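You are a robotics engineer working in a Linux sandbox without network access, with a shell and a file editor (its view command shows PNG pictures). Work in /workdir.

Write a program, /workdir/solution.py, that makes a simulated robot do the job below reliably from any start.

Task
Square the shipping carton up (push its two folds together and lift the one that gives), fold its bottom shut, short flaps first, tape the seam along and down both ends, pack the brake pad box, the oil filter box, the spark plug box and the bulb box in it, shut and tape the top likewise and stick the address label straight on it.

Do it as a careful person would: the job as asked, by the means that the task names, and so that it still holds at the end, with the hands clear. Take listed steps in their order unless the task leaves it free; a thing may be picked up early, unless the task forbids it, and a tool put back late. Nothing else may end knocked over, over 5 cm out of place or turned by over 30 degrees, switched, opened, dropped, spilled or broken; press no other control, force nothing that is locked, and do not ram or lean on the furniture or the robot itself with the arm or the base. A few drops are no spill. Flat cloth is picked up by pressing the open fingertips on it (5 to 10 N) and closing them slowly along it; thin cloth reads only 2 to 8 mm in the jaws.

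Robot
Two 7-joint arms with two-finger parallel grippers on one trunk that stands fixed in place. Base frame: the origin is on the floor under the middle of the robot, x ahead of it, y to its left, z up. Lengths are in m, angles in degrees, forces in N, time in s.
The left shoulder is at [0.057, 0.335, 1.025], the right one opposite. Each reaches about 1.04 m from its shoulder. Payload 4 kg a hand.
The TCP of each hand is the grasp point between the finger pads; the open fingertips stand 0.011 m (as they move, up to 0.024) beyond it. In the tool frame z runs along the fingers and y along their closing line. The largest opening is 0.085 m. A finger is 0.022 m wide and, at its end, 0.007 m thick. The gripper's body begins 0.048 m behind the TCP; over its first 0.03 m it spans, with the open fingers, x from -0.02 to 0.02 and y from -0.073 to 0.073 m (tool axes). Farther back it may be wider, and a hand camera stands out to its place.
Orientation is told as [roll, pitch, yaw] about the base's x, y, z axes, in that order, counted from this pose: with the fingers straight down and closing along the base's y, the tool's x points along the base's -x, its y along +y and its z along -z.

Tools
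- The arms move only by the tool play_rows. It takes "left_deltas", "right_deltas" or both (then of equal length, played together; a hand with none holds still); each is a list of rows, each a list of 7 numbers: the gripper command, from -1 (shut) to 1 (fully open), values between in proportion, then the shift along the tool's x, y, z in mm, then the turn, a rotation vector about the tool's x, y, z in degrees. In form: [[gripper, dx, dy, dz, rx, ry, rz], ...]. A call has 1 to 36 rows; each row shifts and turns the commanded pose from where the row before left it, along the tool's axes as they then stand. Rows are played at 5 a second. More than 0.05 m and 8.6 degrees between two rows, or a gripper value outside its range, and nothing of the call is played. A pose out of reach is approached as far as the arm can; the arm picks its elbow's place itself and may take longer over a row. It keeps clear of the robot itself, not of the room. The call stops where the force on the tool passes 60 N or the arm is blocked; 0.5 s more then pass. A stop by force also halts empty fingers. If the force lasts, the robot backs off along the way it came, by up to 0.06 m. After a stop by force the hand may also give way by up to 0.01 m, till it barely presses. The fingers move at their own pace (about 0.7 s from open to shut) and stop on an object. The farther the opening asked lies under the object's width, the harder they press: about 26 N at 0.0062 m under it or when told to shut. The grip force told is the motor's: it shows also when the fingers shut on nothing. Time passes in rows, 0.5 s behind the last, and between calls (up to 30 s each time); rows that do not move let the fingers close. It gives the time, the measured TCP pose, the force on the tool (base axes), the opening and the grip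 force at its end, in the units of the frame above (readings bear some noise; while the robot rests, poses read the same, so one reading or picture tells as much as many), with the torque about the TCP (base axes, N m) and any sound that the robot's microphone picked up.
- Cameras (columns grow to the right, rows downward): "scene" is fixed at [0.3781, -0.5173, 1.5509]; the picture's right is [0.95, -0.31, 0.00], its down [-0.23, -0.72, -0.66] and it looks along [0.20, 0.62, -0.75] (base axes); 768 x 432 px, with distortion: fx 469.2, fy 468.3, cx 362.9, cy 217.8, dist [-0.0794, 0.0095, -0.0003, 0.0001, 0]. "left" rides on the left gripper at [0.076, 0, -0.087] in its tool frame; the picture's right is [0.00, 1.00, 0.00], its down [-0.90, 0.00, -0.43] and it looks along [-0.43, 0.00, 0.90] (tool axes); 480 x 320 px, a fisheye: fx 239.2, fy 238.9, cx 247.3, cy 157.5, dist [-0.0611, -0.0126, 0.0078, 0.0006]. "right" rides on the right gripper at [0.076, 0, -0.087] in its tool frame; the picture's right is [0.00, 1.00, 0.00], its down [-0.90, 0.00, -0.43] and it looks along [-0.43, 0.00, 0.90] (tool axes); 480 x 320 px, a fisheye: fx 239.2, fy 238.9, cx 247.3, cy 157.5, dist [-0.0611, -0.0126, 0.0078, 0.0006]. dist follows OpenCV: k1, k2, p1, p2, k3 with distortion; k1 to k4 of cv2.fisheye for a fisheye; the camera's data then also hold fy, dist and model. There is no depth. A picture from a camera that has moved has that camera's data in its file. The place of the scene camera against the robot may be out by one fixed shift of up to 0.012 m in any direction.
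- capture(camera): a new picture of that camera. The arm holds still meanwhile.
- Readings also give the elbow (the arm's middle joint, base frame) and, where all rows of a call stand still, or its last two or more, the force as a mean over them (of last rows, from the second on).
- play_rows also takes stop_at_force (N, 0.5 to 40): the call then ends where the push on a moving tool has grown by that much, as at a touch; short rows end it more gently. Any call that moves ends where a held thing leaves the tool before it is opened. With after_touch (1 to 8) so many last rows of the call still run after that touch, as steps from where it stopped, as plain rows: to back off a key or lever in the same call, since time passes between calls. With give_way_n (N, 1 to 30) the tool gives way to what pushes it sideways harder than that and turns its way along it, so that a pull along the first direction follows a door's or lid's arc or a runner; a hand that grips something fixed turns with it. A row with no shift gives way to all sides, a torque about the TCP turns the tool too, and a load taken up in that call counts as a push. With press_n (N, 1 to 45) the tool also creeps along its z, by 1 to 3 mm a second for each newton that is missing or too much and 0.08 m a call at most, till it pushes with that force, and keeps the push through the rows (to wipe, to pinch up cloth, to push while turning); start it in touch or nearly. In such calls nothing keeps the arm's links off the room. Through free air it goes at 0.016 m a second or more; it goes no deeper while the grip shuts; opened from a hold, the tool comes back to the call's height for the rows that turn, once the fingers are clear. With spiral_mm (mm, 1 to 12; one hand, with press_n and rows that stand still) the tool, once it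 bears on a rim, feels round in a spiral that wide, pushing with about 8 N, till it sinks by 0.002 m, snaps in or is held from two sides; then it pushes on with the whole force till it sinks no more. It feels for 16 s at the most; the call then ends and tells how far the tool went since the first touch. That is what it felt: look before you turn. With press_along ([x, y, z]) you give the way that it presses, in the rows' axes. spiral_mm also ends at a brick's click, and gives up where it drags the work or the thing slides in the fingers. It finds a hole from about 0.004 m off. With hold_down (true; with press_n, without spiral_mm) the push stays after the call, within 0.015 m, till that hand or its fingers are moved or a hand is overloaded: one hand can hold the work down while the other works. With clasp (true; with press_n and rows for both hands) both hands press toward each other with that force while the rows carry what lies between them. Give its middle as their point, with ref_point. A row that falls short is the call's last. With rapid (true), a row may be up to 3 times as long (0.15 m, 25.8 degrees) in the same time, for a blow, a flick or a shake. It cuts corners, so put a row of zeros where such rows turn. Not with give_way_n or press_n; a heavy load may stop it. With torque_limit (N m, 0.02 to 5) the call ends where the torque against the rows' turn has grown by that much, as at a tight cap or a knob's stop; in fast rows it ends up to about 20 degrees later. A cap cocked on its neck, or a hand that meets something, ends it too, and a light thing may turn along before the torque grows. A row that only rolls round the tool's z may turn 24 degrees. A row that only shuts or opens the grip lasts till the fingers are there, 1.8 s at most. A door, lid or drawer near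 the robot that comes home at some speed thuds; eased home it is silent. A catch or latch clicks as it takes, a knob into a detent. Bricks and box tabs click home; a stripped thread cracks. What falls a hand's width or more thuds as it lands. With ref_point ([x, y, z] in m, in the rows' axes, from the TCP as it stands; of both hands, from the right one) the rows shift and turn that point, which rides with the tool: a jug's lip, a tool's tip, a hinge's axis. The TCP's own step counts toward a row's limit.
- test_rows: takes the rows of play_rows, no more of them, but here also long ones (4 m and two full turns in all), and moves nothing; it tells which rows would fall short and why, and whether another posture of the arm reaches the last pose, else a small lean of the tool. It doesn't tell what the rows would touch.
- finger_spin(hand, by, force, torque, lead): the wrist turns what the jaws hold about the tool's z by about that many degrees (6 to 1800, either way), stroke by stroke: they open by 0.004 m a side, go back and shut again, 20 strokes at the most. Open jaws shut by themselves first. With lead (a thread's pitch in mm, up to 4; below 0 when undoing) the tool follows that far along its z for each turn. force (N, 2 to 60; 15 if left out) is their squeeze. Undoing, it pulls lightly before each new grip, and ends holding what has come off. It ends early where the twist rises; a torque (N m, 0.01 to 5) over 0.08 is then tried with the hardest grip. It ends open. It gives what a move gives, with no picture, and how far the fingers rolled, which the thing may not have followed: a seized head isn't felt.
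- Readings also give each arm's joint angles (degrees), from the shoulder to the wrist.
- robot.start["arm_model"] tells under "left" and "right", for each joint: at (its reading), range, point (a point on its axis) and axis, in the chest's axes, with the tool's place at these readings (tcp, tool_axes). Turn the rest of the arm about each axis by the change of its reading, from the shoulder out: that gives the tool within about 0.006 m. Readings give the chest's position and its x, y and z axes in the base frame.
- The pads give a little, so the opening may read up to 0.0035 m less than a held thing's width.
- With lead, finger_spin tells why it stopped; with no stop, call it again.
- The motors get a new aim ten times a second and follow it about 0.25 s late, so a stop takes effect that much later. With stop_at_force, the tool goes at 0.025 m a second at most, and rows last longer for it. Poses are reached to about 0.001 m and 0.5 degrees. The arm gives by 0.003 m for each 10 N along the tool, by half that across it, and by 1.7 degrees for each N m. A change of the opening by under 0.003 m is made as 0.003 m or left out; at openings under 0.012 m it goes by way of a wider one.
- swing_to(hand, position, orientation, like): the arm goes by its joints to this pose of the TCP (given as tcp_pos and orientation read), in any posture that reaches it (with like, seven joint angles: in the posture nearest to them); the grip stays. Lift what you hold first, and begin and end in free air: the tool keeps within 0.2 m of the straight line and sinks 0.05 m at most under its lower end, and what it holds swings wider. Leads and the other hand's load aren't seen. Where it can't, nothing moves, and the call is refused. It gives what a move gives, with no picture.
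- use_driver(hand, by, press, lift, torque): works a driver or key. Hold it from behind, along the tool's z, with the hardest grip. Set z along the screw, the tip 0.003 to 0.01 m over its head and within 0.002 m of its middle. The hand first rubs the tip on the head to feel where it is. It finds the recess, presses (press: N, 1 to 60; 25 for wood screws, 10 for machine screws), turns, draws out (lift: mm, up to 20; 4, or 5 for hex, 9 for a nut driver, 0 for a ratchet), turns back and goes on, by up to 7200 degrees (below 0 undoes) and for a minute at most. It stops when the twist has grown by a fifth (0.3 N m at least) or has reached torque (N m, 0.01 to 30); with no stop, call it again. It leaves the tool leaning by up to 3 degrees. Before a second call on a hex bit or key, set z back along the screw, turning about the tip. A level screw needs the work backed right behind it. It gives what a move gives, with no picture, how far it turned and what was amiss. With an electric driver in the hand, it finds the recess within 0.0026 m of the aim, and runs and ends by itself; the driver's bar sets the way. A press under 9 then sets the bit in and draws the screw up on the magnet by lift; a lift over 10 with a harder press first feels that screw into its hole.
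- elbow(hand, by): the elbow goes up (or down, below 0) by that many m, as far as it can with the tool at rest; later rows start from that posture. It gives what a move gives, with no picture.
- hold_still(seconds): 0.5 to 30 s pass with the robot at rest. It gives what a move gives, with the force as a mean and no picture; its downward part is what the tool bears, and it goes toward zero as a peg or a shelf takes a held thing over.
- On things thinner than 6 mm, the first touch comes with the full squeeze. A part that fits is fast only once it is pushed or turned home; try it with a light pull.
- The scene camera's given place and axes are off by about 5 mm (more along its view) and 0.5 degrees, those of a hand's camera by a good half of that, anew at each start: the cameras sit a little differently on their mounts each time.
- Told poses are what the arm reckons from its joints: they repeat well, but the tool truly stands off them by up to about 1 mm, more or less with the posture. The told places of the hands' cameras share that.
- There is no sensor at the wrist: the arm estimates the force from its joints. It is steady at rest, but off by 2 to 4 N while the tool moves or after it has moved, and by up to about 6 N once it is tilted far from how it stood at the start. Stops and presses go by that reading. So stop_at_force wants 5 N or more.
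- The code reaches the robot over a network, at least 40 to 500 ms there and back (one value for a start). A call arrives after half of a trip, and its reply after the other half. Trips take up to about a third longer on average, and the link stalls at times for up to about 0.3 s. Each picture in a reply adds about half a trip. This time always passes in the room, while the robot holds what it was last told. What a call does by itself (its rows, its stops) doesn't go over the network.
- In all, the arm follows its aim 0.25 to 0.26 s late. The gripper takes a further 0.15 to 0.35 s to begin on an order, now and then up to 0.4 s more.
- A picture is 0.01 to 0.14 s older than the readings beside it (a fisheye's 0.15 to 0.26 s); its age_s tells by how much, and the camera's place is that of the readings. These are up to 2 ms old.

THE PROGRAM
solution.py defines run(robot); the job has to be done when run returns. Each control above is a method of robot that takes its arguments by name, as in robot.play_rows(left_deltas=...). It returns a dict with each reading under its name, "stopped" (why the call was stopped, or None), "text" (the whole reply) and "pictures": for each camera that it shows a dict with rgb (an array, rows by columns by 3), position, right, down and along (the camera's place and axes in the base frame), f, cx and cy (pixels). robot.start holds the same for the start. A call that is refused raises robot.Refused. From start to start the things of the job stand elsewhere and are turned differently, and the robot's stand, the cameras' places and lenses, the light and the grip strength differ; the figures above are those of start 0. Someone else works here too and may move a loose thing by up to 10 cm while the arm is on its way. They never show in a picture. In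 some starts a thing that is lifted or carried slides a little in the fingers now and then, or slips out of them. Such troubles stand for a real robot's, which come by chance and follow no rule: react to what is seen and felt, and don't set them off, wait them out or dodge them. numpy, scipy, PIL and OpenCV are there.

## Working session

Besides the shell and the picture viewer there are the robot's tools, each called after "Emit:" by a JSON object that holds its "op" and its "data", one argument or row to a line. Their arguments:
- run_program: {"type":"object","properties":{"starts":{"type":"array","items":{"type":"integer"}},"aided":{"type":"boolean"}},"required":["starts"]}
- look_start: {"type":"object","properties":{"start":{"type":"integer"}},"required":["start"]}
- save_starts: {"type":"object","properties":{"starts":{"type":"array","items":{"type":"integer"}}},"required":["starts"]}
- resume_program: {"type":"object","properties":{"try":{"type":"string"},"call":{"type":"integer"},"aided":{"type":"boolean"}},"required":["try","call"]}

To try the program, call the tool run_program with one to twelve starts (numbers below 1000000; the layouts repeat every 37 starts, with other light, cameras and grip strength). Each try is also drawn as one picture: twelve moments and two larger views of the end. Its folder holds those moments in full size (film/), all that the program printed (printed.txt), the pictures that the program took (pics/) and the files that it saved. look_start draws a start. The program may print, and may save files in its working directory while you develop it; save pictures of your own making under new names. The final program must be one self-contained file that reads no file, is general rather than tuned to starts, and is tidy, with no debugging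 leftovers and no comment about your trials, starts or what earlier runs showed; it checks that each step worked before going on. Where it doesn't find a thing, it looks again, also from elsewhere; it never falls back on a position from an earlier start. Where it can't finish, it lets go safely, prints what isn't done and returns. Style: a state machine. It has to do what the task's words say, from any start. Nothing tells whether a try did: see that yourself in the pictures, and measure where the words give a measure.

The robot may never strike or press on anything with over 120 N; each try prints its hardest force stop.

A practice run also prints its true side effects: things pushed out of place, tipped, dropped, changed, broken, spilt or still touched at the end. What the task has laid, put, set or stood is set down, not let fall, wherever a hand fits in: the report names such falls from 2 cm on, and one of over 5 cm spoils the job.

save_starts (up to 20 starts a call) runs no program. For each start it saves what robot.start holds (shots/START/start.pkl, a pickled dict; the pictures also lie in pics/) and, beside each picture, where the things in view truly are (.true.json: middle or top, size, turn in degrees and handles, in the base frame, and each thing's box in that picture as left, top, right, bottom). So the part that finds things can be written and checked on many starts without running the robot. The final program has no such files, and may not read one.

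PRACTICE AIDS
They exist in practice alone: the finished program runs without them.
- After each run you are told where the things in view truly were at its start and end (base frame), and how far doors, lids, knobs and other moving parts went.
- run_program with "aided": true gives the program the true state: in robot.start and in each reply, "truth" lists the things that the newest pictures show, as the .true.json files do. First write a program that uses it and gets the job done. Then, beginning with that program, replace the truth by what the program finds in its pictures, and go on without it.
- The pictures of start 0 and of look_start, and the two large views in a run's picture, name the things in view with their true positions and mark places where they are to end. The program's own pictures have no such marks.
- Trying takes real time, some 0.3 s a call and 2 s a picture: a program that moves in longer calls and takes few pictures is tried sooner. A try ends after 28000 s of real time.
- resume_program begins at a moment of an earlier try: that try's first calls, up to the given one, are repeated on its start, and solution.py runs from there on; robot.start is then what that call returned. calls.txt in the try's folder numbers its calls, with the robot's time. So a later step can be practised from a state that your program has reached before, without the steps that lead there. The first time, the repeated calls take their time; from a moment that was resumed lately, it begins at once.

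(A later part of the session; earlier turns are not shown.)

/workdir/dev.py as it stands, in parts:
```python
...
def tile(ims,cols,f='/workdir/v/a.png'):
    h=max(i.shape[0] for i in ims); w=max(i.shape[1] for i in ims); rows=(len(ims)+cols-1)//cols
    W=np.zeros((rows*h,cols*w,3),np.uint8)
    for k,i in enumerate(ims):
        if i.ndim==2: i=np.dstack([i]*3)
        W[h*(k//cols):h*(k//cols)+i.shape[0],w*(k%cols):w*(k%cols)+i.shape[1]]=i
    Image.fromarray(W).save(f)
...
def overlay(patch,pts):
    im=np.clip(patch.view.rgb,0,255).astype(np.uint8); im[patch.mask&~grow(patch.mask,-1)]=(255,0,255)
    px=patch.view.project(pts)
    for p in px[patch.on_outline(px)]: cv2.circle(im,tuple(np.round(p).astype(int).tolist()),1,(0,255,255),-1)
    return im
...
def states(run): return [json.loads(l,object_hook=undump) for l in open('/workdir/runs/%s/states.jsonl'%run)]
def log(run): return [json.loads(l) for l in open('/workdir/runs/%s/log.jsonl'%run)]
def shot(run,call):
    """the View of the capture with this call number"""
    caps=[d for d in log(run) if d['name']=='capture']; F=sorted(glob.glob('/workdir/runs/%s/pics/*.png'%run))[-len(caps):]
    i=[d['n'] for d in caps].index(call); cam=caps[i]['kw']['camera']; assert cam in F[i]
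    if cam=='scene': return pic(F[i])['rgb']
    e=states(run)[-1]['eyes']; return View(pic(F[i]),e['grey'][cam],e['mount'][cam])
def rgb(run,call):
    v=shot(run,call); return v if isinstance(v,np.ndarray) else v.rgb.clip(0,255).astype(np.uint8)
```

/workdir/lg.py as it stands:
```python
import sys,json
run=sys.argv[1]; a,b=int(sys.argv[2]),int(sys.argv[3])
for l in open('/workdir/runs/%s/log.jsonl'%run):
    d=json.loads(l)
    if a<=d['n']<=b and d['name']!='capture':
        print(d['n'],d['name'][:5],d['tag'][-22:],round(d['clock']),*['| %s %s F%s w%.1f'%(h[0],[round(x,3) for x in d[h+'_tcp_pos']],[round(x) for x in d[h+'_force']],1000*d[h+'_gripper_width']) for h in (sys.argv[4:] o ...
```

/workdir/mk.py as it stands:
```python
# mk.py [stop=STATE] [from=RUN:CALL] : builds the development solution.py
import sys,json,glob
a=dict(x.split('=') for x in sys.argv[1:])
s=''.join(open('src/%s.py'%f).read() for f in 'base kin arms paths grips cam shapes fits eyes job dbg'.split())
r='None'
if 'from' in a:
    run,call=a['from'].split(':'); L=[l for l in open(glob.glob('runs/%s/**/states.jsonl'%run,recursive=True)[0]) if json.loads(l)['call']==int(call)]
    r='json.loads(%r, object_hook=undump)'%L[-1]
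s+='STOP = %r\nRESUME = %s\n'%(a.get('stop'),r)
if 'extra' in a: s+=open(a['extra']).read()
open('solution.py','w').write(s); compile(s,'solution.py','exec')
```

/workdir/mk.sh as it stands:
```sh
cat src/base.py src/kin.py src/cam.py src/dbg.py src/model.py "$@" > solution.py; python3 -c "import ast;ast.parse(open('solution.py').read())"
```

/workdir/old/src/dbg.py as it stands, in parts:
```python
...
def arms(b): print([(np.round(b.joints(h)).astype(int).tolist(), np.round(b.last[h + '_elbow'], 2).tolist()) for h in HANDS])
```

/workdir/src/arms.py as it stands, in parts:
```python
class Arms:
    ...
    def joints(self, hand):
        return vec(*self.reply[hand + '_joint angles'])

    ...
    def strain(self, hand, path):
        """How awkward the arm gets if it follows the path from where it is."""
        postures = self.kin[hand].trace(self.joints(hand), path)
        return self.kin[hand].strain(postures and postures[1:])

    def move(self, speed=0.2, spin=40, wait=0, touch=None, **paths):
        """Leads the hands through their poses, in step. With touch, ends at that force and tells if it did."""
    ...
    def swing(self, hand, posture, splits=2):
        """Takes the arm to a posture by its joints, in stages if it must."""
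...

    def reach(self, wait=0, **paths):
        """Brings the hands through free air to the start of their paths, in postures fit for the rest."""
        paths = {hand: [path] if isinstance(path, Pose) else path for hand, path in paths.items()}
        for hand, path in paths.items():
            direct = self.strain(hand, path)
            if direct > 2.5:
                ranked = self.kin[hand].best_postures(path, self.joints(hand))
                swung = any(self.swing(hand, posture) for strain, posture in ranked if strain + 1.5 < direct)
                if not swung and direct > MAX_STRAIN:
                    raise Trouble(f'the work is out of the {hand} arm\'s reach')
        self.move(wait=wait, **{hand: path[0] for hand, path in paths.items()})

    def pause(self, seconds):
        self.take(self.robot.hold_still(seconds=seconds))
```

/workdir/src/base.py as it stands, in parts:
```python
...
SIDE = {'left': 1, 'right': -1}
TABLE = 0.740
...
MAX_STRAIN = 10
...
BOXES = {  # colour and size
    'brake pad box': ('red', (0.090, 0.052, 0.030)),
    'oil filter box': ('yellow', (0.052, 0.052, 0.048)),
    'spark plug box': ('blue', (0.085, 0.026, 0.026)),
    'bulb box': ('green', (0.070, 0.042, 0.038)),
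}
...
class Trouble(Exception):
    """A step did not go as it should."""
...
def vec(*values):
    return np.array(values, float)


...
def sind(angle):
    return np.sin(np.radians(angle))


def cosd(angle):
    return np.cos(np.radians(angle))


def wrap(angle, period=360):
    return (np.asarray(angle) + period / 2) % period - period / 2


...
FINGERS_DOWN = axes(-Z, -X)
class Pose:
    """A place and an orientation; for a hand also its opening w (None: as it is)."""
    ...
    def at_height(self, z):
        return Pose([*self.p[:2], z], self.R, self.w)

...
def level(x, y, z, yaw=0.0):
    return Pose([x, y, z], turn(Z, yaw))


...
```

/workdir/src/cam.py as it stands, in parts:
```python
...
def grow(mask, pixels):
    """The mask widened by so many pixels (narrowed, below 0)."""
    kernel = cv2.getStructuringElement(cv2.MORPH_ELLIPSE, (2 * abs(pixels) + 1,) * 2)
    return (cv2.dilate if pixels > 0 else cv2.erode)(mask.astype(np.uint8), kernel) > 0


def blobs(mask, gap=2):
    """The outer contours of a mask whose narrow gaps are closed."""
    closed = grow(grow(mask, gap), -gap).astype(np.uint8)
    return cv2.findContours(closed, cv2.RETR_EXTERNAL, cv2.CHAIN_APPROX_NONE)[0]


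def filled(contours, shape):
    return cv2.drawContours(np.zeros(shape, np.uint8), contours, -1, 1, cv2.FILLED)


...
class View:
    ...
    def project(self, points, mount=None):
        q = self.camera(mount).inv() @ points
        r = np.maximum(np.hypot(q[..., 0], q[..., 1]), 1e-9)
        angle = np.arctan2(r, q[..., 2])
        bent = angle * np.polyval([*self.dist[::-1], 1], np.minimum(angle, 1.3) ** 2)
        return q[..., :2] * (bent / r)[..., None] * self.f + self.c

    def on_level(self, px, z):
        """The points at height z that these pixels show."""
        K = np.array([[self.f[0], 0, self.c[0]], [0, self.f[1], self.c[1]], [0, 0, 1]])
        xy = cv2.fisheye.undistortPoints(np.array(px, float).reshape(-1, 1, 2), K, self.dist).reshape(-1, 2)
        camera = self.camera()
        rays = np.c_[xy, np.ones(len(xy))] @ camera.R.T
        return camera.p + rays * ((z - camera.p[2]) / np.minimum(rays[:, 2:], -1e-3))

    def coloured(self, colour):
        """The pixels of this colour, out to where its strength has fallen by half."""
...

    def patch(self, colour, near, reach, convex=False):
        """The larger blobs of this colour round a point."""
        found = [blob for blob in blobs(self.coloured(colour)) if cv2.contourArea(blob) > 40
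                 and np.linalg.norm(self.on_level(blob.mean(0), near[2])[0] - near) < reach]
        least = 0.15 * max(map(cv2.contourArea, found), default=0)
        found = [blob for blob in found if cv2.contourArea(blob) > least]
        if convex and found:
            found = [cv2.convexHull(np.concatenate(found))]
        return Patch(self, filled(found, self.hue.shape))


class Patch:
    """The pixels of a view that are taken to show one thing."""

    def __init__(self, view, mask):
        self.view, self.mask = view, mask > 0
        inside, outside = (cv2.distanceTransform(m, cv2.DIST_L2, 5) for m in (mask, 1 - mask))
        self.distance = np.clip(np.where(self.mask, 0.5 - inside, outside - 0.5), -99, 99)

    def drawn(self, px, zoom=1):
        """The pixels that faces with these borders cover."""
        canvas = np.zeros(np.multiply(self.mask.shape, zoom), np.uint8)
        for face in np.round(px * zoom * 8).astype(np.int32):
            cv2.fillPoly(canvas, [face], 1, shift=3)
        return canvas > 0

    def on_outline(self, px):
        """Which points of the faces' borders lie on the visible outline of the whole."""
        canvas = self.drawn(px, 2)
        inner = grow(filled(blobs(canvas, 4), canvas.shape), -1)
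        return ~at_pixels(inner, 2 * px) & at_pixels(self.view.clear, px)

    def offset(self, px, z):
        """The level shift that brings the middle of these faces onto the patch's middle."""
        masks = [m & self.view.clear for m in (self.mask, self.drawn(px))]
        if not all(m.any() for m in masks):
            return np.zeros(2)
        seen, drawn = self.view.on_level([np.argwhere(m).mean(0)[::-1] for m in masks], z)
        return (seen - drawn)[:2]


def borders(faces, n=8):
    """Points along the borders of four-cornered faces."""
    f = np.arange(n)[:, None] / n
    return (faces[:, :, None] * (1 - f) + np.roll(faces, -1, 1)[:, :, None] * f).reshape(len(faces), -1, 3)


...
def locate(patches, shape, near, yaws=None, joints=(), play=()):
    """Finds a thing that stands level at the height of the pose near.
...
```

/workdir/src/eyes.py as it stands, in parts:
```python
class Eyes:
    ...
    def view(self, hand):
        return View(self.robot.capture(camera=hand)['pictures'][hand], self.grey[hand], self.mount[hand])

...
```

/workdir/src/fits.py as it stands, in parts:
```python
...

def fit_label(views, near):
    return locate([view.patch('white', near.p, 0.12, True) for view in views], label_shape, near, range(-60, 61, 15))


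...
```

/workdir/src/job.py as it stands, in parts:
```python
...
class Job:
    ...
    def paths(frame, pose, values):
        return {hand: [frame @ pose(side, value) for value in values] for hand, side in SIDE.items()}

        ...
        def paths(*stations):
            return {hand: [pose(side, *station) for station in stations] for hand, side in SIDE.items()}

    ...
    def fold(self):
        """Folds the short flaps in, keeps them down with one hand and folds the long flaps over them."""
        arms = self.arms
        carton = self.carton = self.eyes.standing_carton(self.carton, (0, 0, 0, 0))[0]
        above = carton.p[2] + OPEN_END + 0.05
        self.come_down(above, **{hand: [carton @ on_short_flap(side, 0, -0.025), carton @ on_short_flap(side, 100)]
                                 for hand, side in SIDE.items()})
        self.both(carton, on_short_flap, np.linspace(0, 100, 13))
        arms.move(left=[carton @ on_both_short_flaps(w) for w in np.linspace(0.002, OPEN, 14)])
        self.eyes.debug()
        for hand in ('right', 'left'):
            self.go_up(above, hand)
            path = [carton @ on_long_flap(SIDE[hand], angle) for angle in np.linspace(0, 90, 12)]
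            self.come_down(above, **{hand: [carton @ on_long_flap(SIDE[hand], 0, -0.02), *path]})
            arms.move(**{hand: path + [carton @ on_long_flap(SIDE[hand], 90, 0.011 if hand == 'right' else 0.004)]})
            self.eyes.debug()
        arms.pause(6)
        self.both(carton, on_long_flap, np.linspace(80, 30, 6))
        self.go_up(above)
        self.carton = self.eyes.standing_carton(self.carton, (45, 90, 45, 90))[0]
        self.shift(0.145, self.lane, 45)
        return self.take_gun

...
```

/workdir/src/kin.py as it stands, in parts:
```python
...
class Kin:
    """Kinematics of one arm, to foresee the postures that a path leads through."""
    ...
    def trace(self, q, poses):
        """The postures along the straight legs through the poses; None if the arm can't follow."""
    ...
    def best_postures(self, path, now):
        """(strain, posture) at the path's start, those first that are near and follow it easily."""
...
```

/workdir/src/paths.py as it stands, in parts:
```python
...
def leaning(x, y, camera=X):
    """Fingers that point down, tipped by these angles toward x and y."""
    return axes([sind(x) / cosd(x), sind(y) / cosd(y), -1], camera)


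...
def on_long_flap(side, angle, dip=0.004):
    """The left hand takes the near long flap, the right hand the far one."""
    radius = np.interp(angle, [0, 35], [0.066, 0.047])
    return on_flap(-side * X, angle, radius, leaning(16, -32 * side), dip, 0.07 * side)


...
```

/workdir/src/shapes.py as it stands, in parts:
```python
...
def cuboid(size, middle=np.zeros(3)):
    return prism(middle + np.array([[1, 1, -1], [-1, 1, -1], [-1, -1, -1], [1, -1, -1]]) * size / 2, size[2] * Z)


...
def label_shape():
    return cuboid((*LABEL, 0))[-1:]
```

```bash
cd /workdir && cat exp/e9.py | cut -c1-250; for r in 030 031 032; do echo $r; head -c 2200 runs/${r}_start5/printed.txt | cut -c1-230; done
```

```text
def support(R, w, n):
    """Offset from the TCP to the fingertip corner that lies foremost against normal n."""
    c = vec(0.011, w / 2 + 0.007, 0) * -np.clip(R.T @ n * 20, -1, 1) + tip_reach(w) * Z
    return R @ c
def on_flap(hinge, out, a, r, R, dip, w=0.0):
    along, normal = cosd(a) * Z - sind(a) * out, sind(a) * Z + cosd(a) * out
    return Pose(hinge + r * along + (0.0035 - dip) * normal - support(R, w, normal), R, w)
def run(robot):
    b = Bot(robot)
    K = Pose([0.569, -0.084, 0.864])
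    def long(s, a, dip=0.004):
        R = axes([0.1 if s > 0 else 0.35, -s * 0.6, -1], X)
        return K @ on_flap(vec(s * 0.075, s * 0.012, 0.0483), s * X, a, np.interp(a, [20, 80], [0.062, 0.045]), R, dip, 0.002)
    snap(b, 'scene')
    def short(s, a, dip=0.004):
        lean = np.interp(a, [90, 150], [18, 8])
        return K @ on_flap(vec(0, s * 0.11, 0.0445), s * Y, a, 0.052, axes(-cosd(lean) * Z - sind(lean) * s * Y, s * Y), dip, 0.02)
    def sweep0(a0, a1): b.move(**{h: [short(s, a) for a in np.linspace(a0, a1, int(abs(a1 - a0) / 10) + 2)] for h, s in SIDE.items()})
    sweep0(0, 152); b.last = robot.hold_still(seconds=6); stat(b, 'held'); sweep0(152, 70)
    b.move(**{h: b.cmd[h] + vec(0, s * 0.1, 0.12) for h, s in SIDE.items()}); stat(b, 'free', [])
    b.reach(**{h: [long(s, 0, -0.03) + 0.05 * Z, long(s, 0), long(s, 85)] for h, s in SIDE.items()})
    snap(b, 'left'); snap(b, 'right')
    def sweep(a0, a1): b.move(**{h: [long(s, a) for a in np.linspace(a0, a1, int(abs(a1 - a0) / 10) + 1)] for h, s in SIDE.items()})
    b.move(**{h: long(s, 0, -0.012) for h, s in SIDE.items()})
    for a, c in ((0, 20), (20, 40), (40, 86)):
        sweep(a, c); stat(b, 'a%d' % c)
        if abs(b.force('left')[0]) > 22: return
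    b.last = robot.hold_still(seconds=6)
    sweep(86, 30); stat(b, 'back', [])
    b.move(**{h: b.cmd[h] + vec(0, s * 0.1, 0.08) for h, s in SIDE.items()}); stat(b, 'free', [])
030
held t=103.4 | l e=[0.1, -0.6, -0.0] F=[0.3, -3.4, 0.3] | r e=[-0.1, -0.1, -0.2] F=[-0.6, 2.6, 0.0] | Kw=91.3 lbf=153.1 lw=88.7 rbf=152.4 rw=88.7 C=[0.492, -0.084, 0.864] -89 90
free t=107.8 | Kw=91.2 lbf=91.6 lw=88.8 rbf=91.2 rw=88.8 C=[0.492, -0.084, 0.864] -89 90
a20 t=114.6 | l e=[4.9, 4.2, 1.0] F=[6.6, 1.7, -0.9] | r e=[-4.0, -0.7, -1.6] F=[-6.6, -1.4, -1.1] | Kbf=19.9 Kw=92.6 fbf=21.7 ftf=0.7 lbf=91.6 lw=87.4 rbf=91.2 rw=87.4 C=[0.493, -0.076, 0.865] -92 89
a40 t=115.9 | l e=[4.0, 3.8, 3.8] F=[6.1, 1.8, 2.8] | r e=[-0.6, -1.7, 1.2] F=[-4.4, -1.9, 4.6] | Kbf=37.6 Kw=92.6 fbf=41.5 ftf=3.1 lbf=91.6 lw=87.4 rbf=91.2 rw=87.4 C=[0.492, -0.076, 0.864] -92 90
a86 t=117.6 | l e=[3.6, 1.6, 5.7] F=[4.2, 0.8, 6.0] | r e=[-1.5, -0.2, 2.7] F=[-5.6, -0.4, 3.8] | Kbf=79.5 Ktf=5.9 Kw=92.6 fbf=78.3 ftf=-2.2 lbf=91.6 lw=87.4 rbf=91.2 rw=87.4 C=[0.499, -0.077, 0.864] -92 90
back t=126.1 | Kbf=46.2 Ktf=0.9 Kw=92.3 fbf=45.1 ftf=1.7 lbf=91.6 lw=87.7 rbf=91.2 rw=87.7 C=[0.492, -0.077, 0.864] -92 90
free t=127.7 | Kbf=46.2 Kw=92.3 fbf=45.1 lbf=91.6 lw=87.7 rbf=91.2 rw=87.7 C=[0.492, -0.077, 0.864] -92 90
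031
straddle t=134.7 | l e=[1.3, -0.3, 5.5] F=[-1.8, 0.3, 7.8] | Kbf=59.4 Ktf=1.1 Kw=92.3 fbf=60.5 ftf=1.7 lbf=91.6 lw=87.7 rbf=91.2 rw=87.7 C=[0.492, -0.077, 0.864] -92 90
turned t=137.6 | l e=[1.2, 0.0, 3.8] F=[-2.0, -0.7, 4.5] | Kbf=67.1 Kw=87.6 fbf=66.4 ftf=1.1 lbf=91.5 lw=92.4 rbf=91.1 rw=92.4 C=[0.49, -0.1, 0.864] -79 90
free t=140.0 | Kbf=46.2 Kw=91 fbf=45.1 ftf=1.1 lbf=91.5 lw=89 rbf=91.1 rw=89 C=[0.493, -0.105, 0.864] -72 90
Traceback (most recent call last):
  File "solution.py", line 249, in run
    snap(b, 'right'); G = gun_true(truth(b.last)); H = G @ HOLD
                          ~~~~~~~~^^^^^^^^^^^^^^^
  File "solution.py", line 233, in gun_true
    t = T['red tape gun']; R = turn(Z, t['yaw'])
        ~^^^^^^^^^^^^^^^^
KeyError: 'red tape gun'
032
grip droop 0.2 pry 0.6 [-235.   33.   -0.] 0.022 40.4
lift droop -0.1 pry 0.6 [-235.   33.   -0.] 0.022 41.6
up droop 0.4 pry 0.2 [-235.   33.   -0.] 0.022 40.9
Traceback (most recent call last):
  File "solution.py", line 255, in run
    b.reach(right=path); rep(b, 'ready'); arms(b)
    ~~~~~~~^^^^^^^^^^^^
  File "solution.py", line 118, in reach
    if c > best + 1: s.swing(h, path[0], q)
                     ~~~~~~~^^^^^^^^^^^^^^^
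  File "solution.py", line 106, in swing
    s.last = s.r.swing_to(hand=h, position=pose.p.tolist(), orientation=to_rpy(pose.R).tolist(), like=[float(q) for q in like])
             ~~~~~~~~~~~~^^^^^^^^^^^^^^^^^^^^^^^^^^^^^^^^^^^^^^^^^^^^^^^^^^^^^^^^^^^^^^^^^^^^^^^^^^^^^^^^^^^^^^^^^^^^^^^^^^^^^^
Refused: it found no way there; nothing moved
```

```bash
cd /workdir && python3 - <<'E'
s=open('src/job.py').read()
s=s.replace("0.011 if hand == 'right' else 0.004","0.017 if hand == 'right' else 0.011")
open('src/job.py','w').write(s)
s=open('src/paths.py').read()
s=s.replace("leaning(16, -32 * side), dip, 0.07 * side)","leaning(16, -32 * side), dip, 0.0175 * side - 0.0525)")
open('src/paths.py','w').write(s)
E
python3 mk.py from=045_start5:27 stop=turn_over
```

```text
(no output)
```

Emit:
{"op": "resume_program", "data": {
  "try": "045_start5",
  "call": 27,
  "aided": true
}}

```text
start 5: the program ran to its end; ended at 250 s after 69 calls; force stops 0; side effects: none; picture: runs/047_start5/film.png
truly, at the start (base frame, m): shipping carton middle [0.615, 0.01, 0.742], turned -90.0 degrees; brake pad box middle [0.491, 0.229, 0.755], turned 143.0 degrees; shipping carton inside top [0.572, 0.01, 0.818], turned -90.0 degrees; oil filter box middle [0.52, 0.335, 0.764], turned -102.0 degrees; spark plug box middle [0.605, 0.215, 0.753], turned -90.0 degrees; bulb box middle [0.61, 0.335, 0.759], turned -81.0 degrees; address label middle [0.762, 0.255, 0.815], turned -90.0 degrees; shipping carton back bottom flap middle [0.528, -0.14, 0.751], turned to 0.0 degrees (shut 90.0, open 0.0); shipping carton right bottom flap middle [0.532, -0.175, 0.744], turned to -0.0 degrees (shut 90.0, open 0.0); shipping carton front bottom flap middle [0.528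, 0.01, 0.742], turned to 0.0 degrees (shut 90.0, open 0.0); shipping carton left bottom flap middle [0.532, 0.045, 0.748], turned to 0.0 degrees (shut 90.0, open 0.0); shipping carton back wall middle [0.614, -0.14, 0.751], turned to 178.0 degrees (shut 90.0, open 0.0); shipping carton right wall middle [0.614, -0.175, 0.744], turned to 2.0 degrees (shut 90.0, open 0.0); shipping carton left wall middle [0.615, 0.045, 0.748], turned to 2.0 degrees (shut 90.0, open 0.0); label feeder middle [0.765, 0.255, 0.777], turned -90.0 degrees; shipping carton back top flap middle [0.701, -0.14, 0.751], turned to 0.0 degrees (shut 90.0, open 0.0)
truly, at the end (base frame, m): shipping carton middle [0.53, -0.138, 0.864], turned -43.0 degrees; brake pad box middle [0.491, 0.229, 0.755], turned 143.0 degrees; shipping carton inside top [0.583, -0.082, 0.906], turned -43.0 degrees; oil filter box middle [0.52, 0.335, 0.764], turned -102.0 degrees; spark plug box middle [0.655, 0.156, 0.753], turned -74.0 degrees; bulb box middle [0.61, 0.335, 0.759], turned -81.0 degrees; address label middle [0.762, 0.255, 0.815], turned -90.0 degrees; shipping carton left bottom flap middle [0.529, -0.031, 0.908], turned to 90.0 degrees (shut 90.0, open 0.0); shipping carton right bottom flap middle [0.636, -0.132, 0.908], turned to 90.0 degrees (shut 90.0, open 0.0); shipping carton left wall middle [0.501, -0.005, 0.864], turned to 90.0 degrees (shut 90.0, open 0.0); shipping carton right wall middle [0.664, -0.158, 0.864], turned to 90.0 degrees (shut 90.0, open 0.0); shipping carton front bottom flap middle [0.556, -0.11, 0.912], turned to 90.3 degrees (shut 90.0, open 0.0); shipping carton back bottom flap middle [0.609, -0.054, 0.912], turned to 90.3 degrees (shut 90.0, open 0.0); shipping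 carton back wall middle [0.635, -0.026, 0.864], turned to 90.0 degrees (shut 90.0, open 0.0); shipping carton left top flap middle [0.501, -0.005, 0.782], turned to -0.0 degrees (shut 90.0, open 0.0); shipping carton back top flap middle [0.634, -0.026, 0.778], turned to 1.5 degrees (shut 90.0, open 0.0)
truly, parts that move: shipping carton back bottom flap turns from 90 (shut) to 0 (open) degrees: 0 at the start, 0 to 90.3 on the way, 90.3 at the end; shipping carton right bottom flap turns from 90 (shut) to 0 (open) degrees: -0 at the start, -0 to 94.2 on the way, 90 at the end; shipping carton front bottom flap turns from 90 (shut) to 0 (open) degrees: 0 at the start, 0 to 90.3 on the way, 90.3 at the end; shipping carton left bottom flap turns from 90 (shut) to 0 (open) degrees: 0 at the start, 0 to 104.5 on the way, 90 at the end; shipping carton back wall turns from 90 (shut) to 0 (open) degrees: 178 at the start, 90 to 178 on the way, 90 at the end; shipping carton right wall turns from 90 (shut) to 0 (open) degrees: 2 at the start, 2 to 90 on the way, 90 at the end; shipping carton left wall turns from 90 (shut) to 0 (open) degrees: 2 at the start, 2 to 90 on the way, 90 at the end; shipping carton back top flap turns from 90 (shut) to 0 (open) degrees: 0 at the start, 0 to 2.3 on the way, 1.5 at the end
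TROUBLE 96 the left arm cannot follow its path [('tape', 1095), ('shift', 1025), ('come_down', 932)]
```

```bash
cd /workdir && cat runs/047_start5/out.txt | cut -c1-220; cat runs/047_start5/printed.txt; python3 lg.py 047_start5 39 46;  python3 lg.py 047_start5 68 92
```

```text
# fold call 27 t 81.5
   see 30 carton [0.5455, -0.0822, 0.8643, 1.0353] [0.59 3.8  1.2  1.48] 0.96 | true [0.545, -0.08, 0.864] 0.5 lw=88.4
   dbg 35 [0.543, -0.0855, 0.864] 1.5 fbf=2.3 lbf=104.5 lw=88.3 rbf=94.2
   dbg 40 [0.5425, -0.0855, 0.864] 1.3 Kbf=90.3 fbf=2.2 ftf=0.6 lbf=104.1 lw=89.8 rbf=90
   dbg 45 [0.545, -0.0855, 0.864] 1.5 Kbf=90.3 fbf=90.3 ftf=-1 lbf=90 lw=89.8 rbf=90
   see 51 carton [0.541, -0.0865, 0.8643, 1.2665] [53.2  89.93 52.34 90.16] 0.94 | true [0.5405, -0.0855, 0.864] 1.3 Kbf=51.6 fbf=51.4 ftf=1.9 lbf=87.2 lw=89.7 rbf=87.2
# take_gun call 57 t 141.5
   see 60 carton [0.5801, -0.0824, 0.8643, 45.9386] [51.42 90.   51.58 89.92] 0.91 | true [0.579, -0.0805, 0.864] 45.5 Kbf=50.5 fbf=50.6 lbf=87 lw=89.9 rbf=87
   see 62 tape gun [0.7792, -0.4469, 0.769, 0.2304] [] 0.96 | true ([0.64, -0.395, 0.769], 0.0, 0, [[0.547, -0.412, 0.769]])
# tape call 67 t 159.2
  ! 81 tape:1085 stopped in row 2 (left hand): the held thing left the tool
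   see 94 carton [0.5836, -0.0826, 0.8643, 47.0164] [84.41 89.87 84.61 89.58] 0.9 | true [0.5825, -0.0815, 0.864] 46.8 Kbf=90.3 fbf=90.3 lbf=90 lw=90 rbf=90
TROUBLE 96 the left arm cannot follow its path [('tape', 1095), ('shift', 1025), ('come_down', 932)]
39 play_ fold:1046 104 | l [0.52, -0.079, 0.918] F[0, 1, 9] w85.1 | r [0.582, -0.159, 0.935] F[-2, -2, 16] w2.0 
41 play_ fold:1043 106 | l [0.519, -0.08, 1.038] F[-1, 0, 0] w85.1 | r [0.582, -0.159, 0.935] F[-2, -1, 17] w2.3 
42 play_ fold:1045 109 | l [0.431, -0.108, 1.04] F[1, 1, 0] w2.3 | r [0.583, -0.159, 0.935] F[-2, -1, 16] w2.3 
43 play_ fold:1045 110 | l [0.432, -0.108, 0.997] F[0, 0, 1] w2.3 | r [0.583, -0.159, 0.935] F[-2, -2, 16] w2.3 
44 play_ fold:1046 114 | l [0.523, -0.112, 0.936] F[-3, 0, 6] w2.9 | r [0.584, -0.159, 0.935] F[2, -1, 15] w2.3 
46 hold_ fold:1048 120 | l [0.523, -0.112, 0.936] F[-3, 0, 6] w2.9 | r [0.584, -0.159, 0.935] F[2, -1, 15] w2.3 
68 play_ tape:1071 162 | l [0.526, 0.068, 1.142] F[-1, 1, -1] w85.1 | r [0.596, -0.413, 1.048] F[0, 1, -5] w22.0 
69 refus tape:1073 162 | l [0.526, 0.068, 1.142] F[-1, 1, -1] w85.1 | r [0.596, -0.413, 1.048] F[0, 1, -5] w22.0 
70 swing tape:1073 167 | l [0.526, 0.068, 1.142] F[-1, 1, -1] w85.1 | r [0.687, -0.293, 1.059] F[0, 0, -4] w22.0 
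71 swing tape:1073 173 | l [0.526, 0.068, 1.142] F[-1, 1, -1] w85.1 | r [0.749, -0.245, 1.17] F[1, 0, -5] w22.0 
72 play_ tape:1073 174 | l [0.526, 0.068, 1.142] F[-1, 0, -1] w85.1 | r [0.749, -0.245, 1.17] F[1, 0, -5] w22.0 
73 play_ tape:1076 176 | l [0.524, -0.027, 1.02] F[0, 0, 0] w85.1 | r [0.749, -0.245, 1.17] F[2, 0, -5] w22.0 
74 play_ tape:1077 180 | l [0.522, -0.025, 0.938] F[-4, 2, 18] w50.4 | r [0.748, -0.245, 1.171] F[2, 1, -5] w22.0 
76 play_ tape:1079 183 | l [0.523, -0.025, 0.938] F[-3, 3, 18] w43.6 | r [0.728, -0.225, 1.03] F[0, 0, -4] w22.0 
77 play_ tape:1081 190 | l [0.523, -0.025, 0.938] F[-2, 3, 18] w43.6 | r [0.63, -0.131, 1.114] F[1, -1, 4] w22.0 rip, rip, rip
78 play_ tape:1082 194 | l [0.582, 0.007, 0.94] F[-6, 3, 17] w2.0 | r [0.63, -0.13, 1.114] F[1, -1, 5] w22.0 
79 play_ tape:1083 200 | l [0.582, 0.008, 0.94] F[-5, 4, 17] w2.3 | r [0.405, 0.086, 1.058] F[2, 0, 1] w22.0 rip, rip, rip, rip
80 play_ tape:1084 204 | l [0.584, 0.006, 0.939] F[-2, 1, 13] w1.6 | r [0.401, 0.09, 0.987] F[-1, 3, -5] w22.0 rip
81 play_ tape:1085 206 | l [0.585, 0.006, 0.941] F[0, -1, 4] w0.0 | r [0.394, 0.098, 0.996] F[1, -1, -5] w22.0 
82 play_ tape:1085 207 | l [0.583, 0.007, 0.939] F[-3, 2, 19] w0.7 | r [0.392, 0.099, 0.997] F[2, 0, -6] w22.0 
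83 play_ tape:1086 210 | l [0.582, 0.207, 1.09] F[1, -1, 0] w2.0 | r [0.393, 0.099, 0.997] F[1, 1, -5] w22.0 
84 play_ tape:1087 212 | l [0.582, 0.207, 1.09] F[1, -1, 0] w2.0 | r [0.381, 0.11, 1.109] F[1, -1, -4] w22.0 
85 play_ tape:1088 217 | l [0.582, 0.207, 1.09] F[0, 0, 0] w2.0 | r [0.749, -0.246, 1.17] F[0, -1, -5] w22.0 snap
86 play_ tape:1089 222 | l [0.582, 0.207, 1.09] F[0, 0, 0] w2.0 | r [0.594, -0.413, 1.048] F[1, 0, -4] w22.0 
87 play_ tape:1089 224 | l [0.582, 0.207, 1.09] F[0, 0, 0] w2.0 | r [0.594, -0.414, 0.808] F[-1, 0, -4] w22.0 
88 play_ tape:1090 227 | l [0.582, 0.207, 1.09] F[0, 0, 0] w2.0 | r [0.594, -0.413, 0.77] F[0, -1, -5] w22.0 
89 play_ tape:1092 229 | l [0.582, 0.207, 1.09] F[0, 0, 0] w2.0 | r [0.594, -0.413, 0.769] F[0, -1, 1] w60.8 
90 play_ tape:1093 232 | l [0.582, 0.207, 1.09] F[0, 0, 0] w2.0 | r [0.593, -0.414, 1.0] F[0, -1, -1] w60.8 
91 swing _carton:883/carton:873 237 | l [0.582, 0.207, 1.09] F[0, 0, 0] w2.0 | r [0.526, -0.23, 1.142] F[1, -1, -1] w60.8 
92 play_ _carton:883/carton:873 239 | l [0.527, 0.065, 1.14] F[-1, 0, 1] w85.1 | r [0.526, -0.23, 1.141] F[0, -1, 0] w85.1 
```

View /workdir/runs/047_start5/film.png

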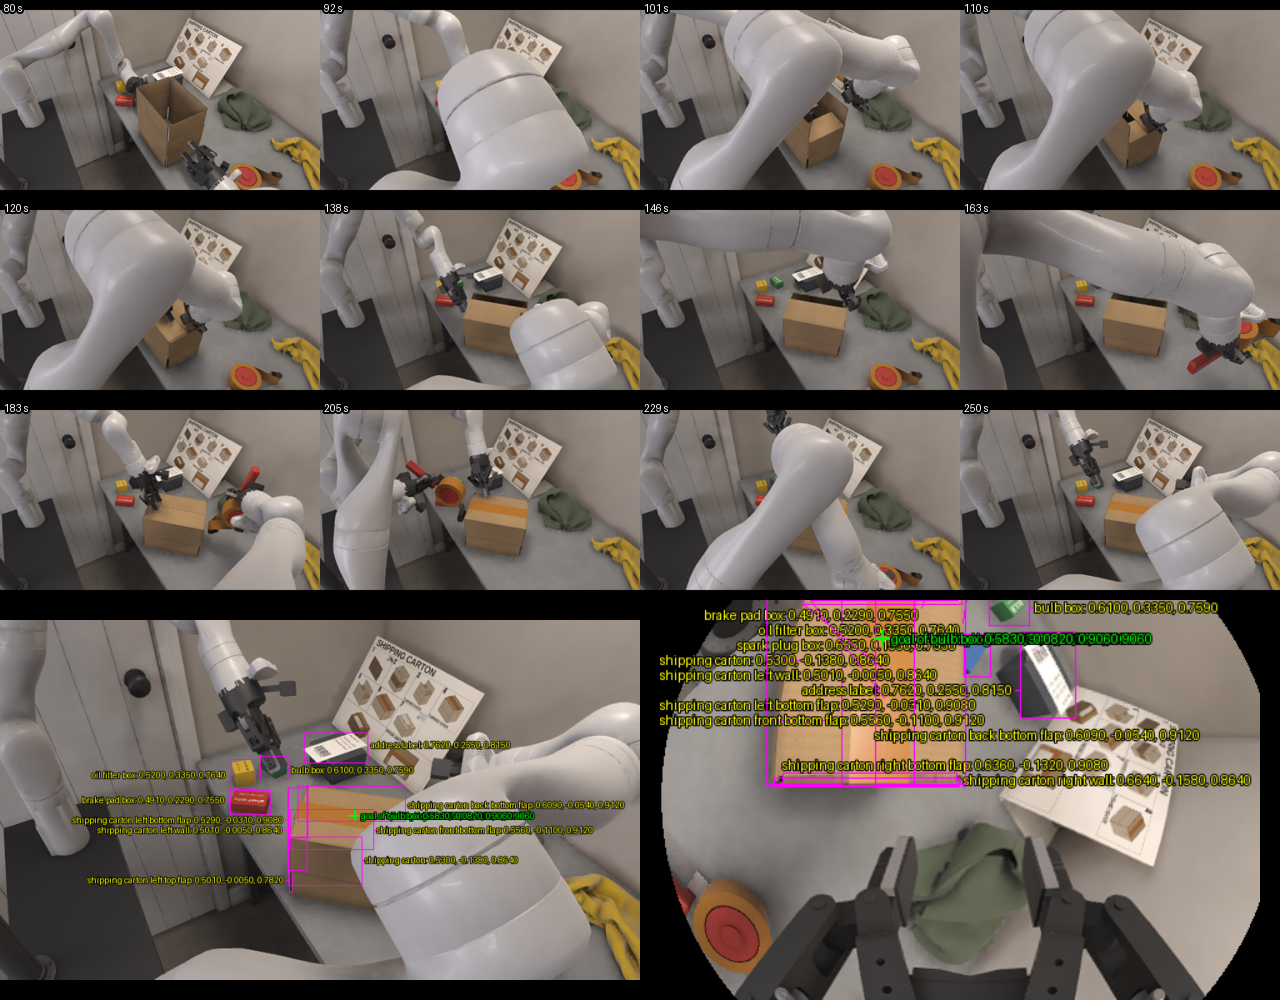

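```bash
cd /workdir && cat > t.py <<'E'
from dev import *
last=None
for d in log('045_start5'):
    for t in d.get('truth',[]):
        if 'spark' in t['name'] and (k:=(t['centre'],t['yaw'],t['tilt']))!=last: print(d['n'],d['tag'],k); last=k
ims=[cv2.resize(rgb(r,c),None,fx=1.5,fy=1.5,interpolation=cv2.INTER_CUBIC) for r,c in (('047_start5',93),('047_start5',94),('047_start5',75),('045_start5',19))]
tile(ims,2)
E
python3 t.py
```

```text
0  ([0.605, 0.215, 0.753], -90.0, 0)
9 square:976 ([0.64, 0.185, 0.753], -92.0, 0)
10 square:978 ([0.648, 0.167, 0.758], -92.0, 38)
11 square:979 ([0.655, 0.156, 0.753], -74.0, 90)
```

View /workdir/v/a.png

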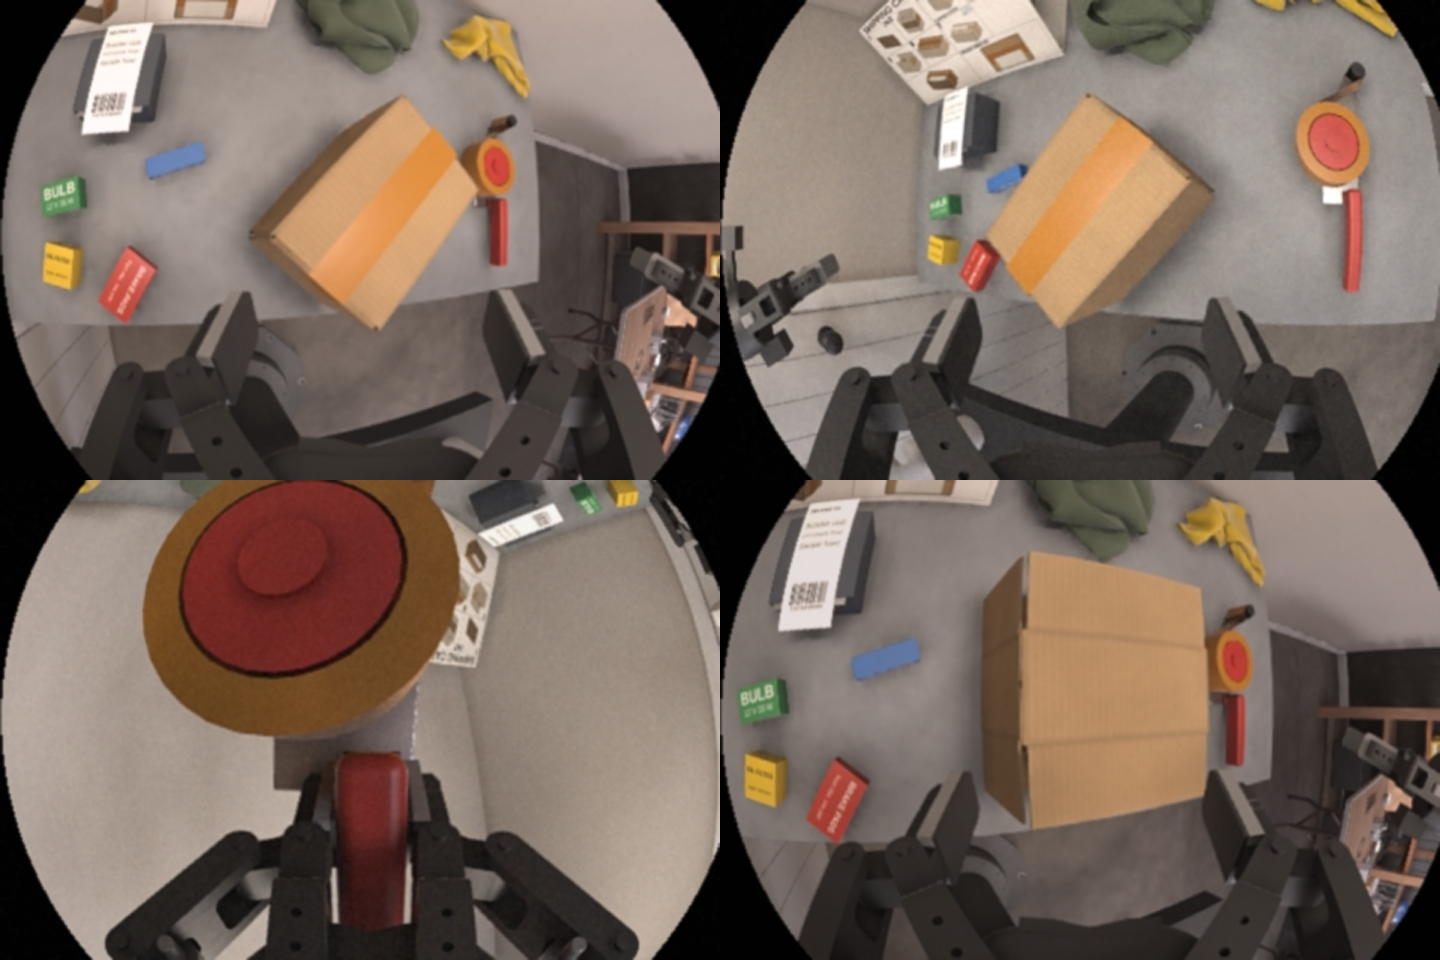

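```bash
cd /workdir && cat > t.py <<'E'
from dev import *
run='047_start5'
M=states(run)[-1]['model']; K={h:Kin(M,h) for h in SIDE}
L=log(run); prev=None
def pose(d,h): return Pose(d[h+'_tcp_pos'],Rot.from_euler('xyz',d[h+'_orientation'],degrees=True).as_matrix()@FINGERS_DOWN)
for d in L:
    if d['name'] in('capture','refused'): continue
    if prev and d['name']=='play_rows':
        for h in SIDE:
            if h+'_deltas' in d['kw'] and not d['stopped']:
                P=[pose(prev,h)]
                for r in d['kw'][h+'_deltas']: P.append(P[-1]@Pose(vec(*r[1:4])/1000,cv2.Rodrigues(np.radians(r[4:]))[0]))
                q=K[h].trace(prev[h+'_joint angles'],P[1:])
                real=vec(*d[h+'_joint angles'])
                if q is None or abs(q[-1]-real).max()>4 or d['n']>90: print(d['n'],d['tag'][-16:],h[0],real.round().astype(int),q and (real-q[-1]).round().astype(int),round(K[h].strain([real]),1),d[h+'_elbow'])
    prev=d
E
python3 t.py
```

```text
52 :1052/shift:1025 l [  2  25  -4  98 -53  57 117] [-17   0 -24  -1   8  -8  -5] 0.0 [0.2349, 0.329, 1.407]
85 tape:1088 r [ -39   42  -53   67  -20   48 -125] [ 2 -3  8  0 -9  1  5] 0.6 [0.2719, -0.51, 1.3411]
92 n:883/carton:873 l [ 24   7   4  92 -20  49 -17] [-1  0 -1  0  0 -1  0] 0.0 [0.1119, 0.313, 1.4422]
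92 n:883/carton:873 r [ -9   4  -4  95 -32  60  11] [0 0 0 0 0 0 0] 0.0 [0.0908, -0.3411, 1.4441]
96 :1095/shift:1025 l [-13  22 -34 107 -45  41  48] [-21   4 -28  -1  11  -8  -9] 5.0 [0.208, 0.371, 1.417]
96 :1095/shift:1025 r [-25  50 -40  60 -16  68 149] [0 0 0 0 0 0 0] 0.3 [0.3469, -0.4709, 1.2979]
```

```bash
cd /workdir && python3 - <<'E'
s=open('src/arms.py').read()
a=s.index("    def reach("); b=s.index("    def pause(")
s=s[:a]+'''    def reach(self, wait=0, **paths):
        """Brings the hands through free air to the start of their paths, in postures fit for the rest."""
        paths = {hand: [path] if isinstance(path, Pose) else path for hand, path in paths.items()}
        for hand, path in paths.items():
            self.ease(hand, path, 2.5)
        self.move(wait=wait, **{hand: path[0] for hand, path in paths.items()})
        for hand, path in paths.items():
            self.ease(hand, path, 5)

    def ease(self, hand, path, bearable):
        """Swings the arm to the path's start if it follows the path with less strain from another posture."""
        direct = self.strain(hand, path)
        if direct > bearable:
            ranked = self.kin[hand].best_postures(path, self.joints(hand))
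            swung = any(self.swing(hand, posture) for strain, posture in ranked if strain + 1.5 < direct)
            if not swung and direct > MAX_STRAIN:
                raise Trouble(f"the work is out of the {hand} arm's reach")

'''+s[b:]
open('src/arms.py','w').write(s)
s=open('src/cam.py').read()
a=s.index("    def patch("); b=s.index("class Patch")
s=s[:a]+'''    def pale(self, largest):
        """Print and glare: bright spots of weak colour, up to that many pixels each."""
        mask = (self.value > 1.3) & (self.saturation < 0.4) & ~grow(grow(self.coloured('brown'), -6), 9)
        _, labels, stats, _ = cv2.connectedComponentsWithStats(mask.astype(np.uint8))
        return mask & (stats[:, cv2.CC_STAT_AREA] < largest)[labels]

    def around(self, mask, point, reach):
        """The larger blobs of the mask that lie round a point."""
        found = [blob for blob in blobs(mask) if cv2.contourArea(blob) > 40
                 and np.linalg.norm(self.on_level(blob.mean(0), point[2])[0] - point) < reach]
        least = 0.15 * max(map(cv2.contourArea, found), default=0)
        return filled([blob for blob in found if cv2.contourArea(blob) > least], mask.shape)

    def within(self, point, reach):
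        """The pixels that show a level disc round a point."""
        rim = self.project([point + reach * vec(cosd(a), sind(a), 0) for a in range(0, 360, 10)])
        return filled([np.round(rim).astype(np.int32)], self.hue.shape)

    def patch(self, colour, point, reach):
        return Patch(self, self.around(self.coloured(colour), point, reach))


'''+s[b:]
s=s.replace("""-1, 1, cv2.FILLED)
""","""-1, 1, cv2.FILLED) > 0


def hull(mask):
    return filled([cv2.convexHull(cv2.findNonZero(mask.astype(np.uint8)))], mask.shape) if mask.any() else mask
""")
s=s.replace("""        self.view, self.mask = view, mask > 0
        inside, outside = (cv2.distanceTransform(m, cv2.DIST_L2, 5) for m in (mask, 1 - mask))
""","""        self.view, self.mask = view, mask
        inside, outside = (cv2.distanceTransform(m.astype(np.uint8), cv2.DIST_L2, 5) for m in (mask, ~mask))
""")
open('src/cam.py','w').write(s)
s=open('src/fits.py').read()
a=s.index("def fit_label")
s=s[:a]+'''def label_patch(view, near):
    return Patch(view, view.around(view.coloured('white') & view.within(near.p, 0.105), near.p, 0.08))


def fit_label(views, near):
    for _ in range(2):
        near, _, match = locate([label_patch(view, near) for view in views], label_shape, near, range(-45, 46, 15))
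    return near, (), match


def box_patch(view, colour, near):
    """A box's colour, together with the print and glare on it."""
    mask = view.around(view.coloured(colour), near.p, 0.2)
    if mask.any():
        middle = view.on_level(np.argwhere(mask).mean(0)[::-1], near.p[2])[0]
        whole = mask | view.pale(view.within(middle, 0.045).sum())
        labels = cv2.connectedComponents(grow(whole, 1).astype(np.uint8))[1]
        mask = whole & np.isin(labels, labels[mask]) & view.within(middle, 0.075)
    return Patch(view, hull(mask))


def fit_box(name, views, near):
    colour, size = BOXES[name]
    near = near.at_height(TABLE + size[2] / 2)
    patches = [box_patch(view, colour, near) for view in views]
    pose, _, match = locate(patches, lambda: cuboid(size), near, range(0, 180, 15))
    return pose, size, match


'''
open('src/fits.py','w').write(s)
E
cat > t.py <<'E'
from dev import *
ims=[]
for run in ('045_start5','045_start32','045_start19','045_start17'):
  for d in log(run):
    if d['name']=='capture' and d['kw']['camera']=='left' and (d['n']<5 or 'box' in d['tag'] or 'label:' in d['tag'].split('/')[-1]):
        v=shot(run,d['n']); out=[]
        for t in d['truth']:
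            near=level(t['centre'][0]+0.02,t['centre'][1]-0.03,t['centre'][2])
            if t['name'] in BOXES:
                P,size,m=fit_box(t['name'],[v],near); e=wrap(P.yaw-t['yaw'],90 if 'oil' in t['name'] else 180); pa=box_patch(v,BOXES[t['name']][0],near); sh=cuboid(size)
            elif t['name']=='address label':
                P,_,m=fit_label([v],near); e=wrap(P.yaw-t['yaw']-90,180); pa=label_patch(v,P); sh=label_shape()
            else: continue
            err=np.linalg.norm((P.p-t['centre'])[:2]); out.append('%s %.0f %.0f %.2f'%(t['name'][:4],1000*err,e,m))
            if (err>0.005 or m<0.8) and len(ims)<12: ims.append(overlay(pa,P@borders(sh)))
        print(run,d['n'],d['tag'][-9:],' | '.join(out))
tile(ims,4)
E
python3 t.py
```

```text
Traceback (most recent call last):
  File "/workdir/t.py", line 8, in <module>
    near=level(t['centre'][0]+0.02,t['centre'][1]-0.03,t['centre'][2])
               ~^^^^^^^^^^
KeyError: 'centre'
```

View /workdir/v/a.png

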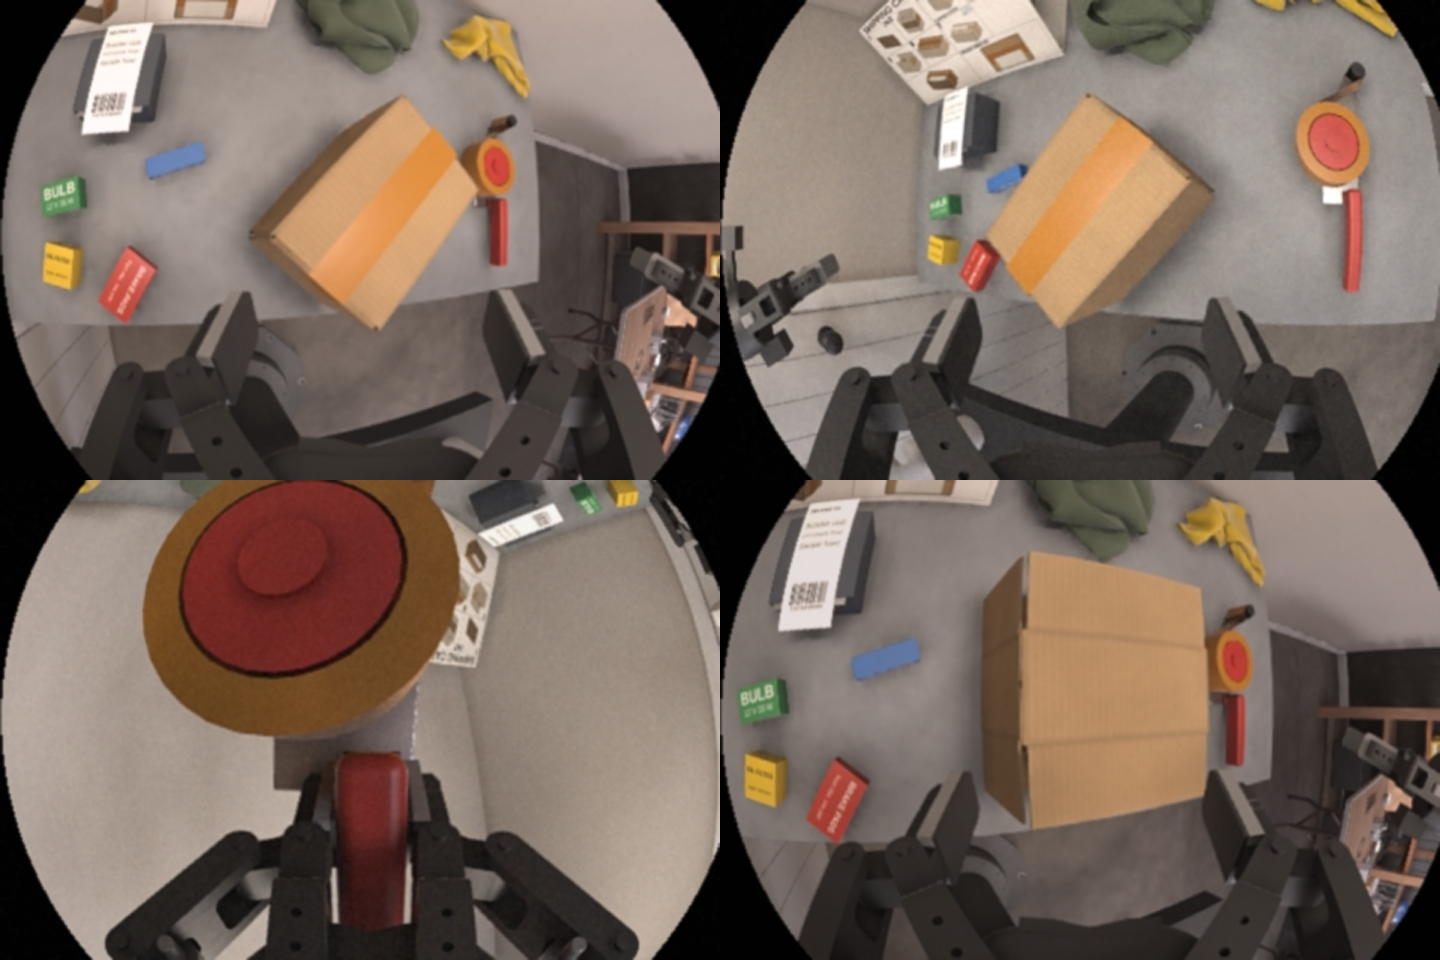

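```bash
cd /workdir && sed -i "s/        for t in d\['truth'\]:/        for t in [t for t in d['truth'] if 'centre' in t]:/" t.py && cp t.py tbox.py && python3 t.py
```

```text
045_start5 3 urvey:844 brak 2 0 1.00 | oil  36 12 0.00 | spar 0 -0 0.94 | bulb 1 0 1.00 | addr 2 0 1.00
045_start5 126 1/box:898 brak 24 90 1.00 | oil  2 0 1.00 | spar 2 -0 1.00 | bulb 2 1 1.00 | addr 1 0 0.00
045_start5 128 1/box:898 brak 2 -2 1.00 | oil  1 0 1.00 | spar 2 1 1.00 | bulb 4 -2 0.93 | addr 2 0 0.00
045_start32 3 urvey:844 brak 1 -1 0.89 | oil  36 22 0.00 | spar 2 0 1.00 | bulb 1 1 1.00 | addr 1 -0 1.00
045_start32 130 1/box:898 brak 19 14 0.00 | oil  1 -0 1.00 | spar 3 -2 0.97 | bulb 1 -0 1.00 | addr 2 -1 0.93
045_start32 132 1/box:898 brak 2 -0 1.00 | oil  3 1 1.00 | spar 3 0 1.00 | bulb 2 -0 0.97 | addr 2 -1 0.95
045_start19 3 urvey:844 brak 5 -1 1.00 | oil  9 -9 1.00 | spar 3 -0 1.00 | bulb 3 -1 1.00 | addr 1 -0 0.94
045_start19 139 1/box:898 brak 1 0 1.00 | oil  1 -1 1.00 | spar 1 1 1.00 | bulb 2 -2 0.84 | addr 36 -47 0.00
045_start17 3 urvey:844 brak 0 1 1.00 | oil  1 1 1.00 | spar 1 1 1.00 | bulb 3 0 0.96 | addr 1 1 1.00
045_start17 131 1/box:898 brak 2 -0 1.00 | oil  1 -1 1.00 | spar 2 1 1.00 | bulb 3 1 0.82 | addr 8 -6 0.00
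```

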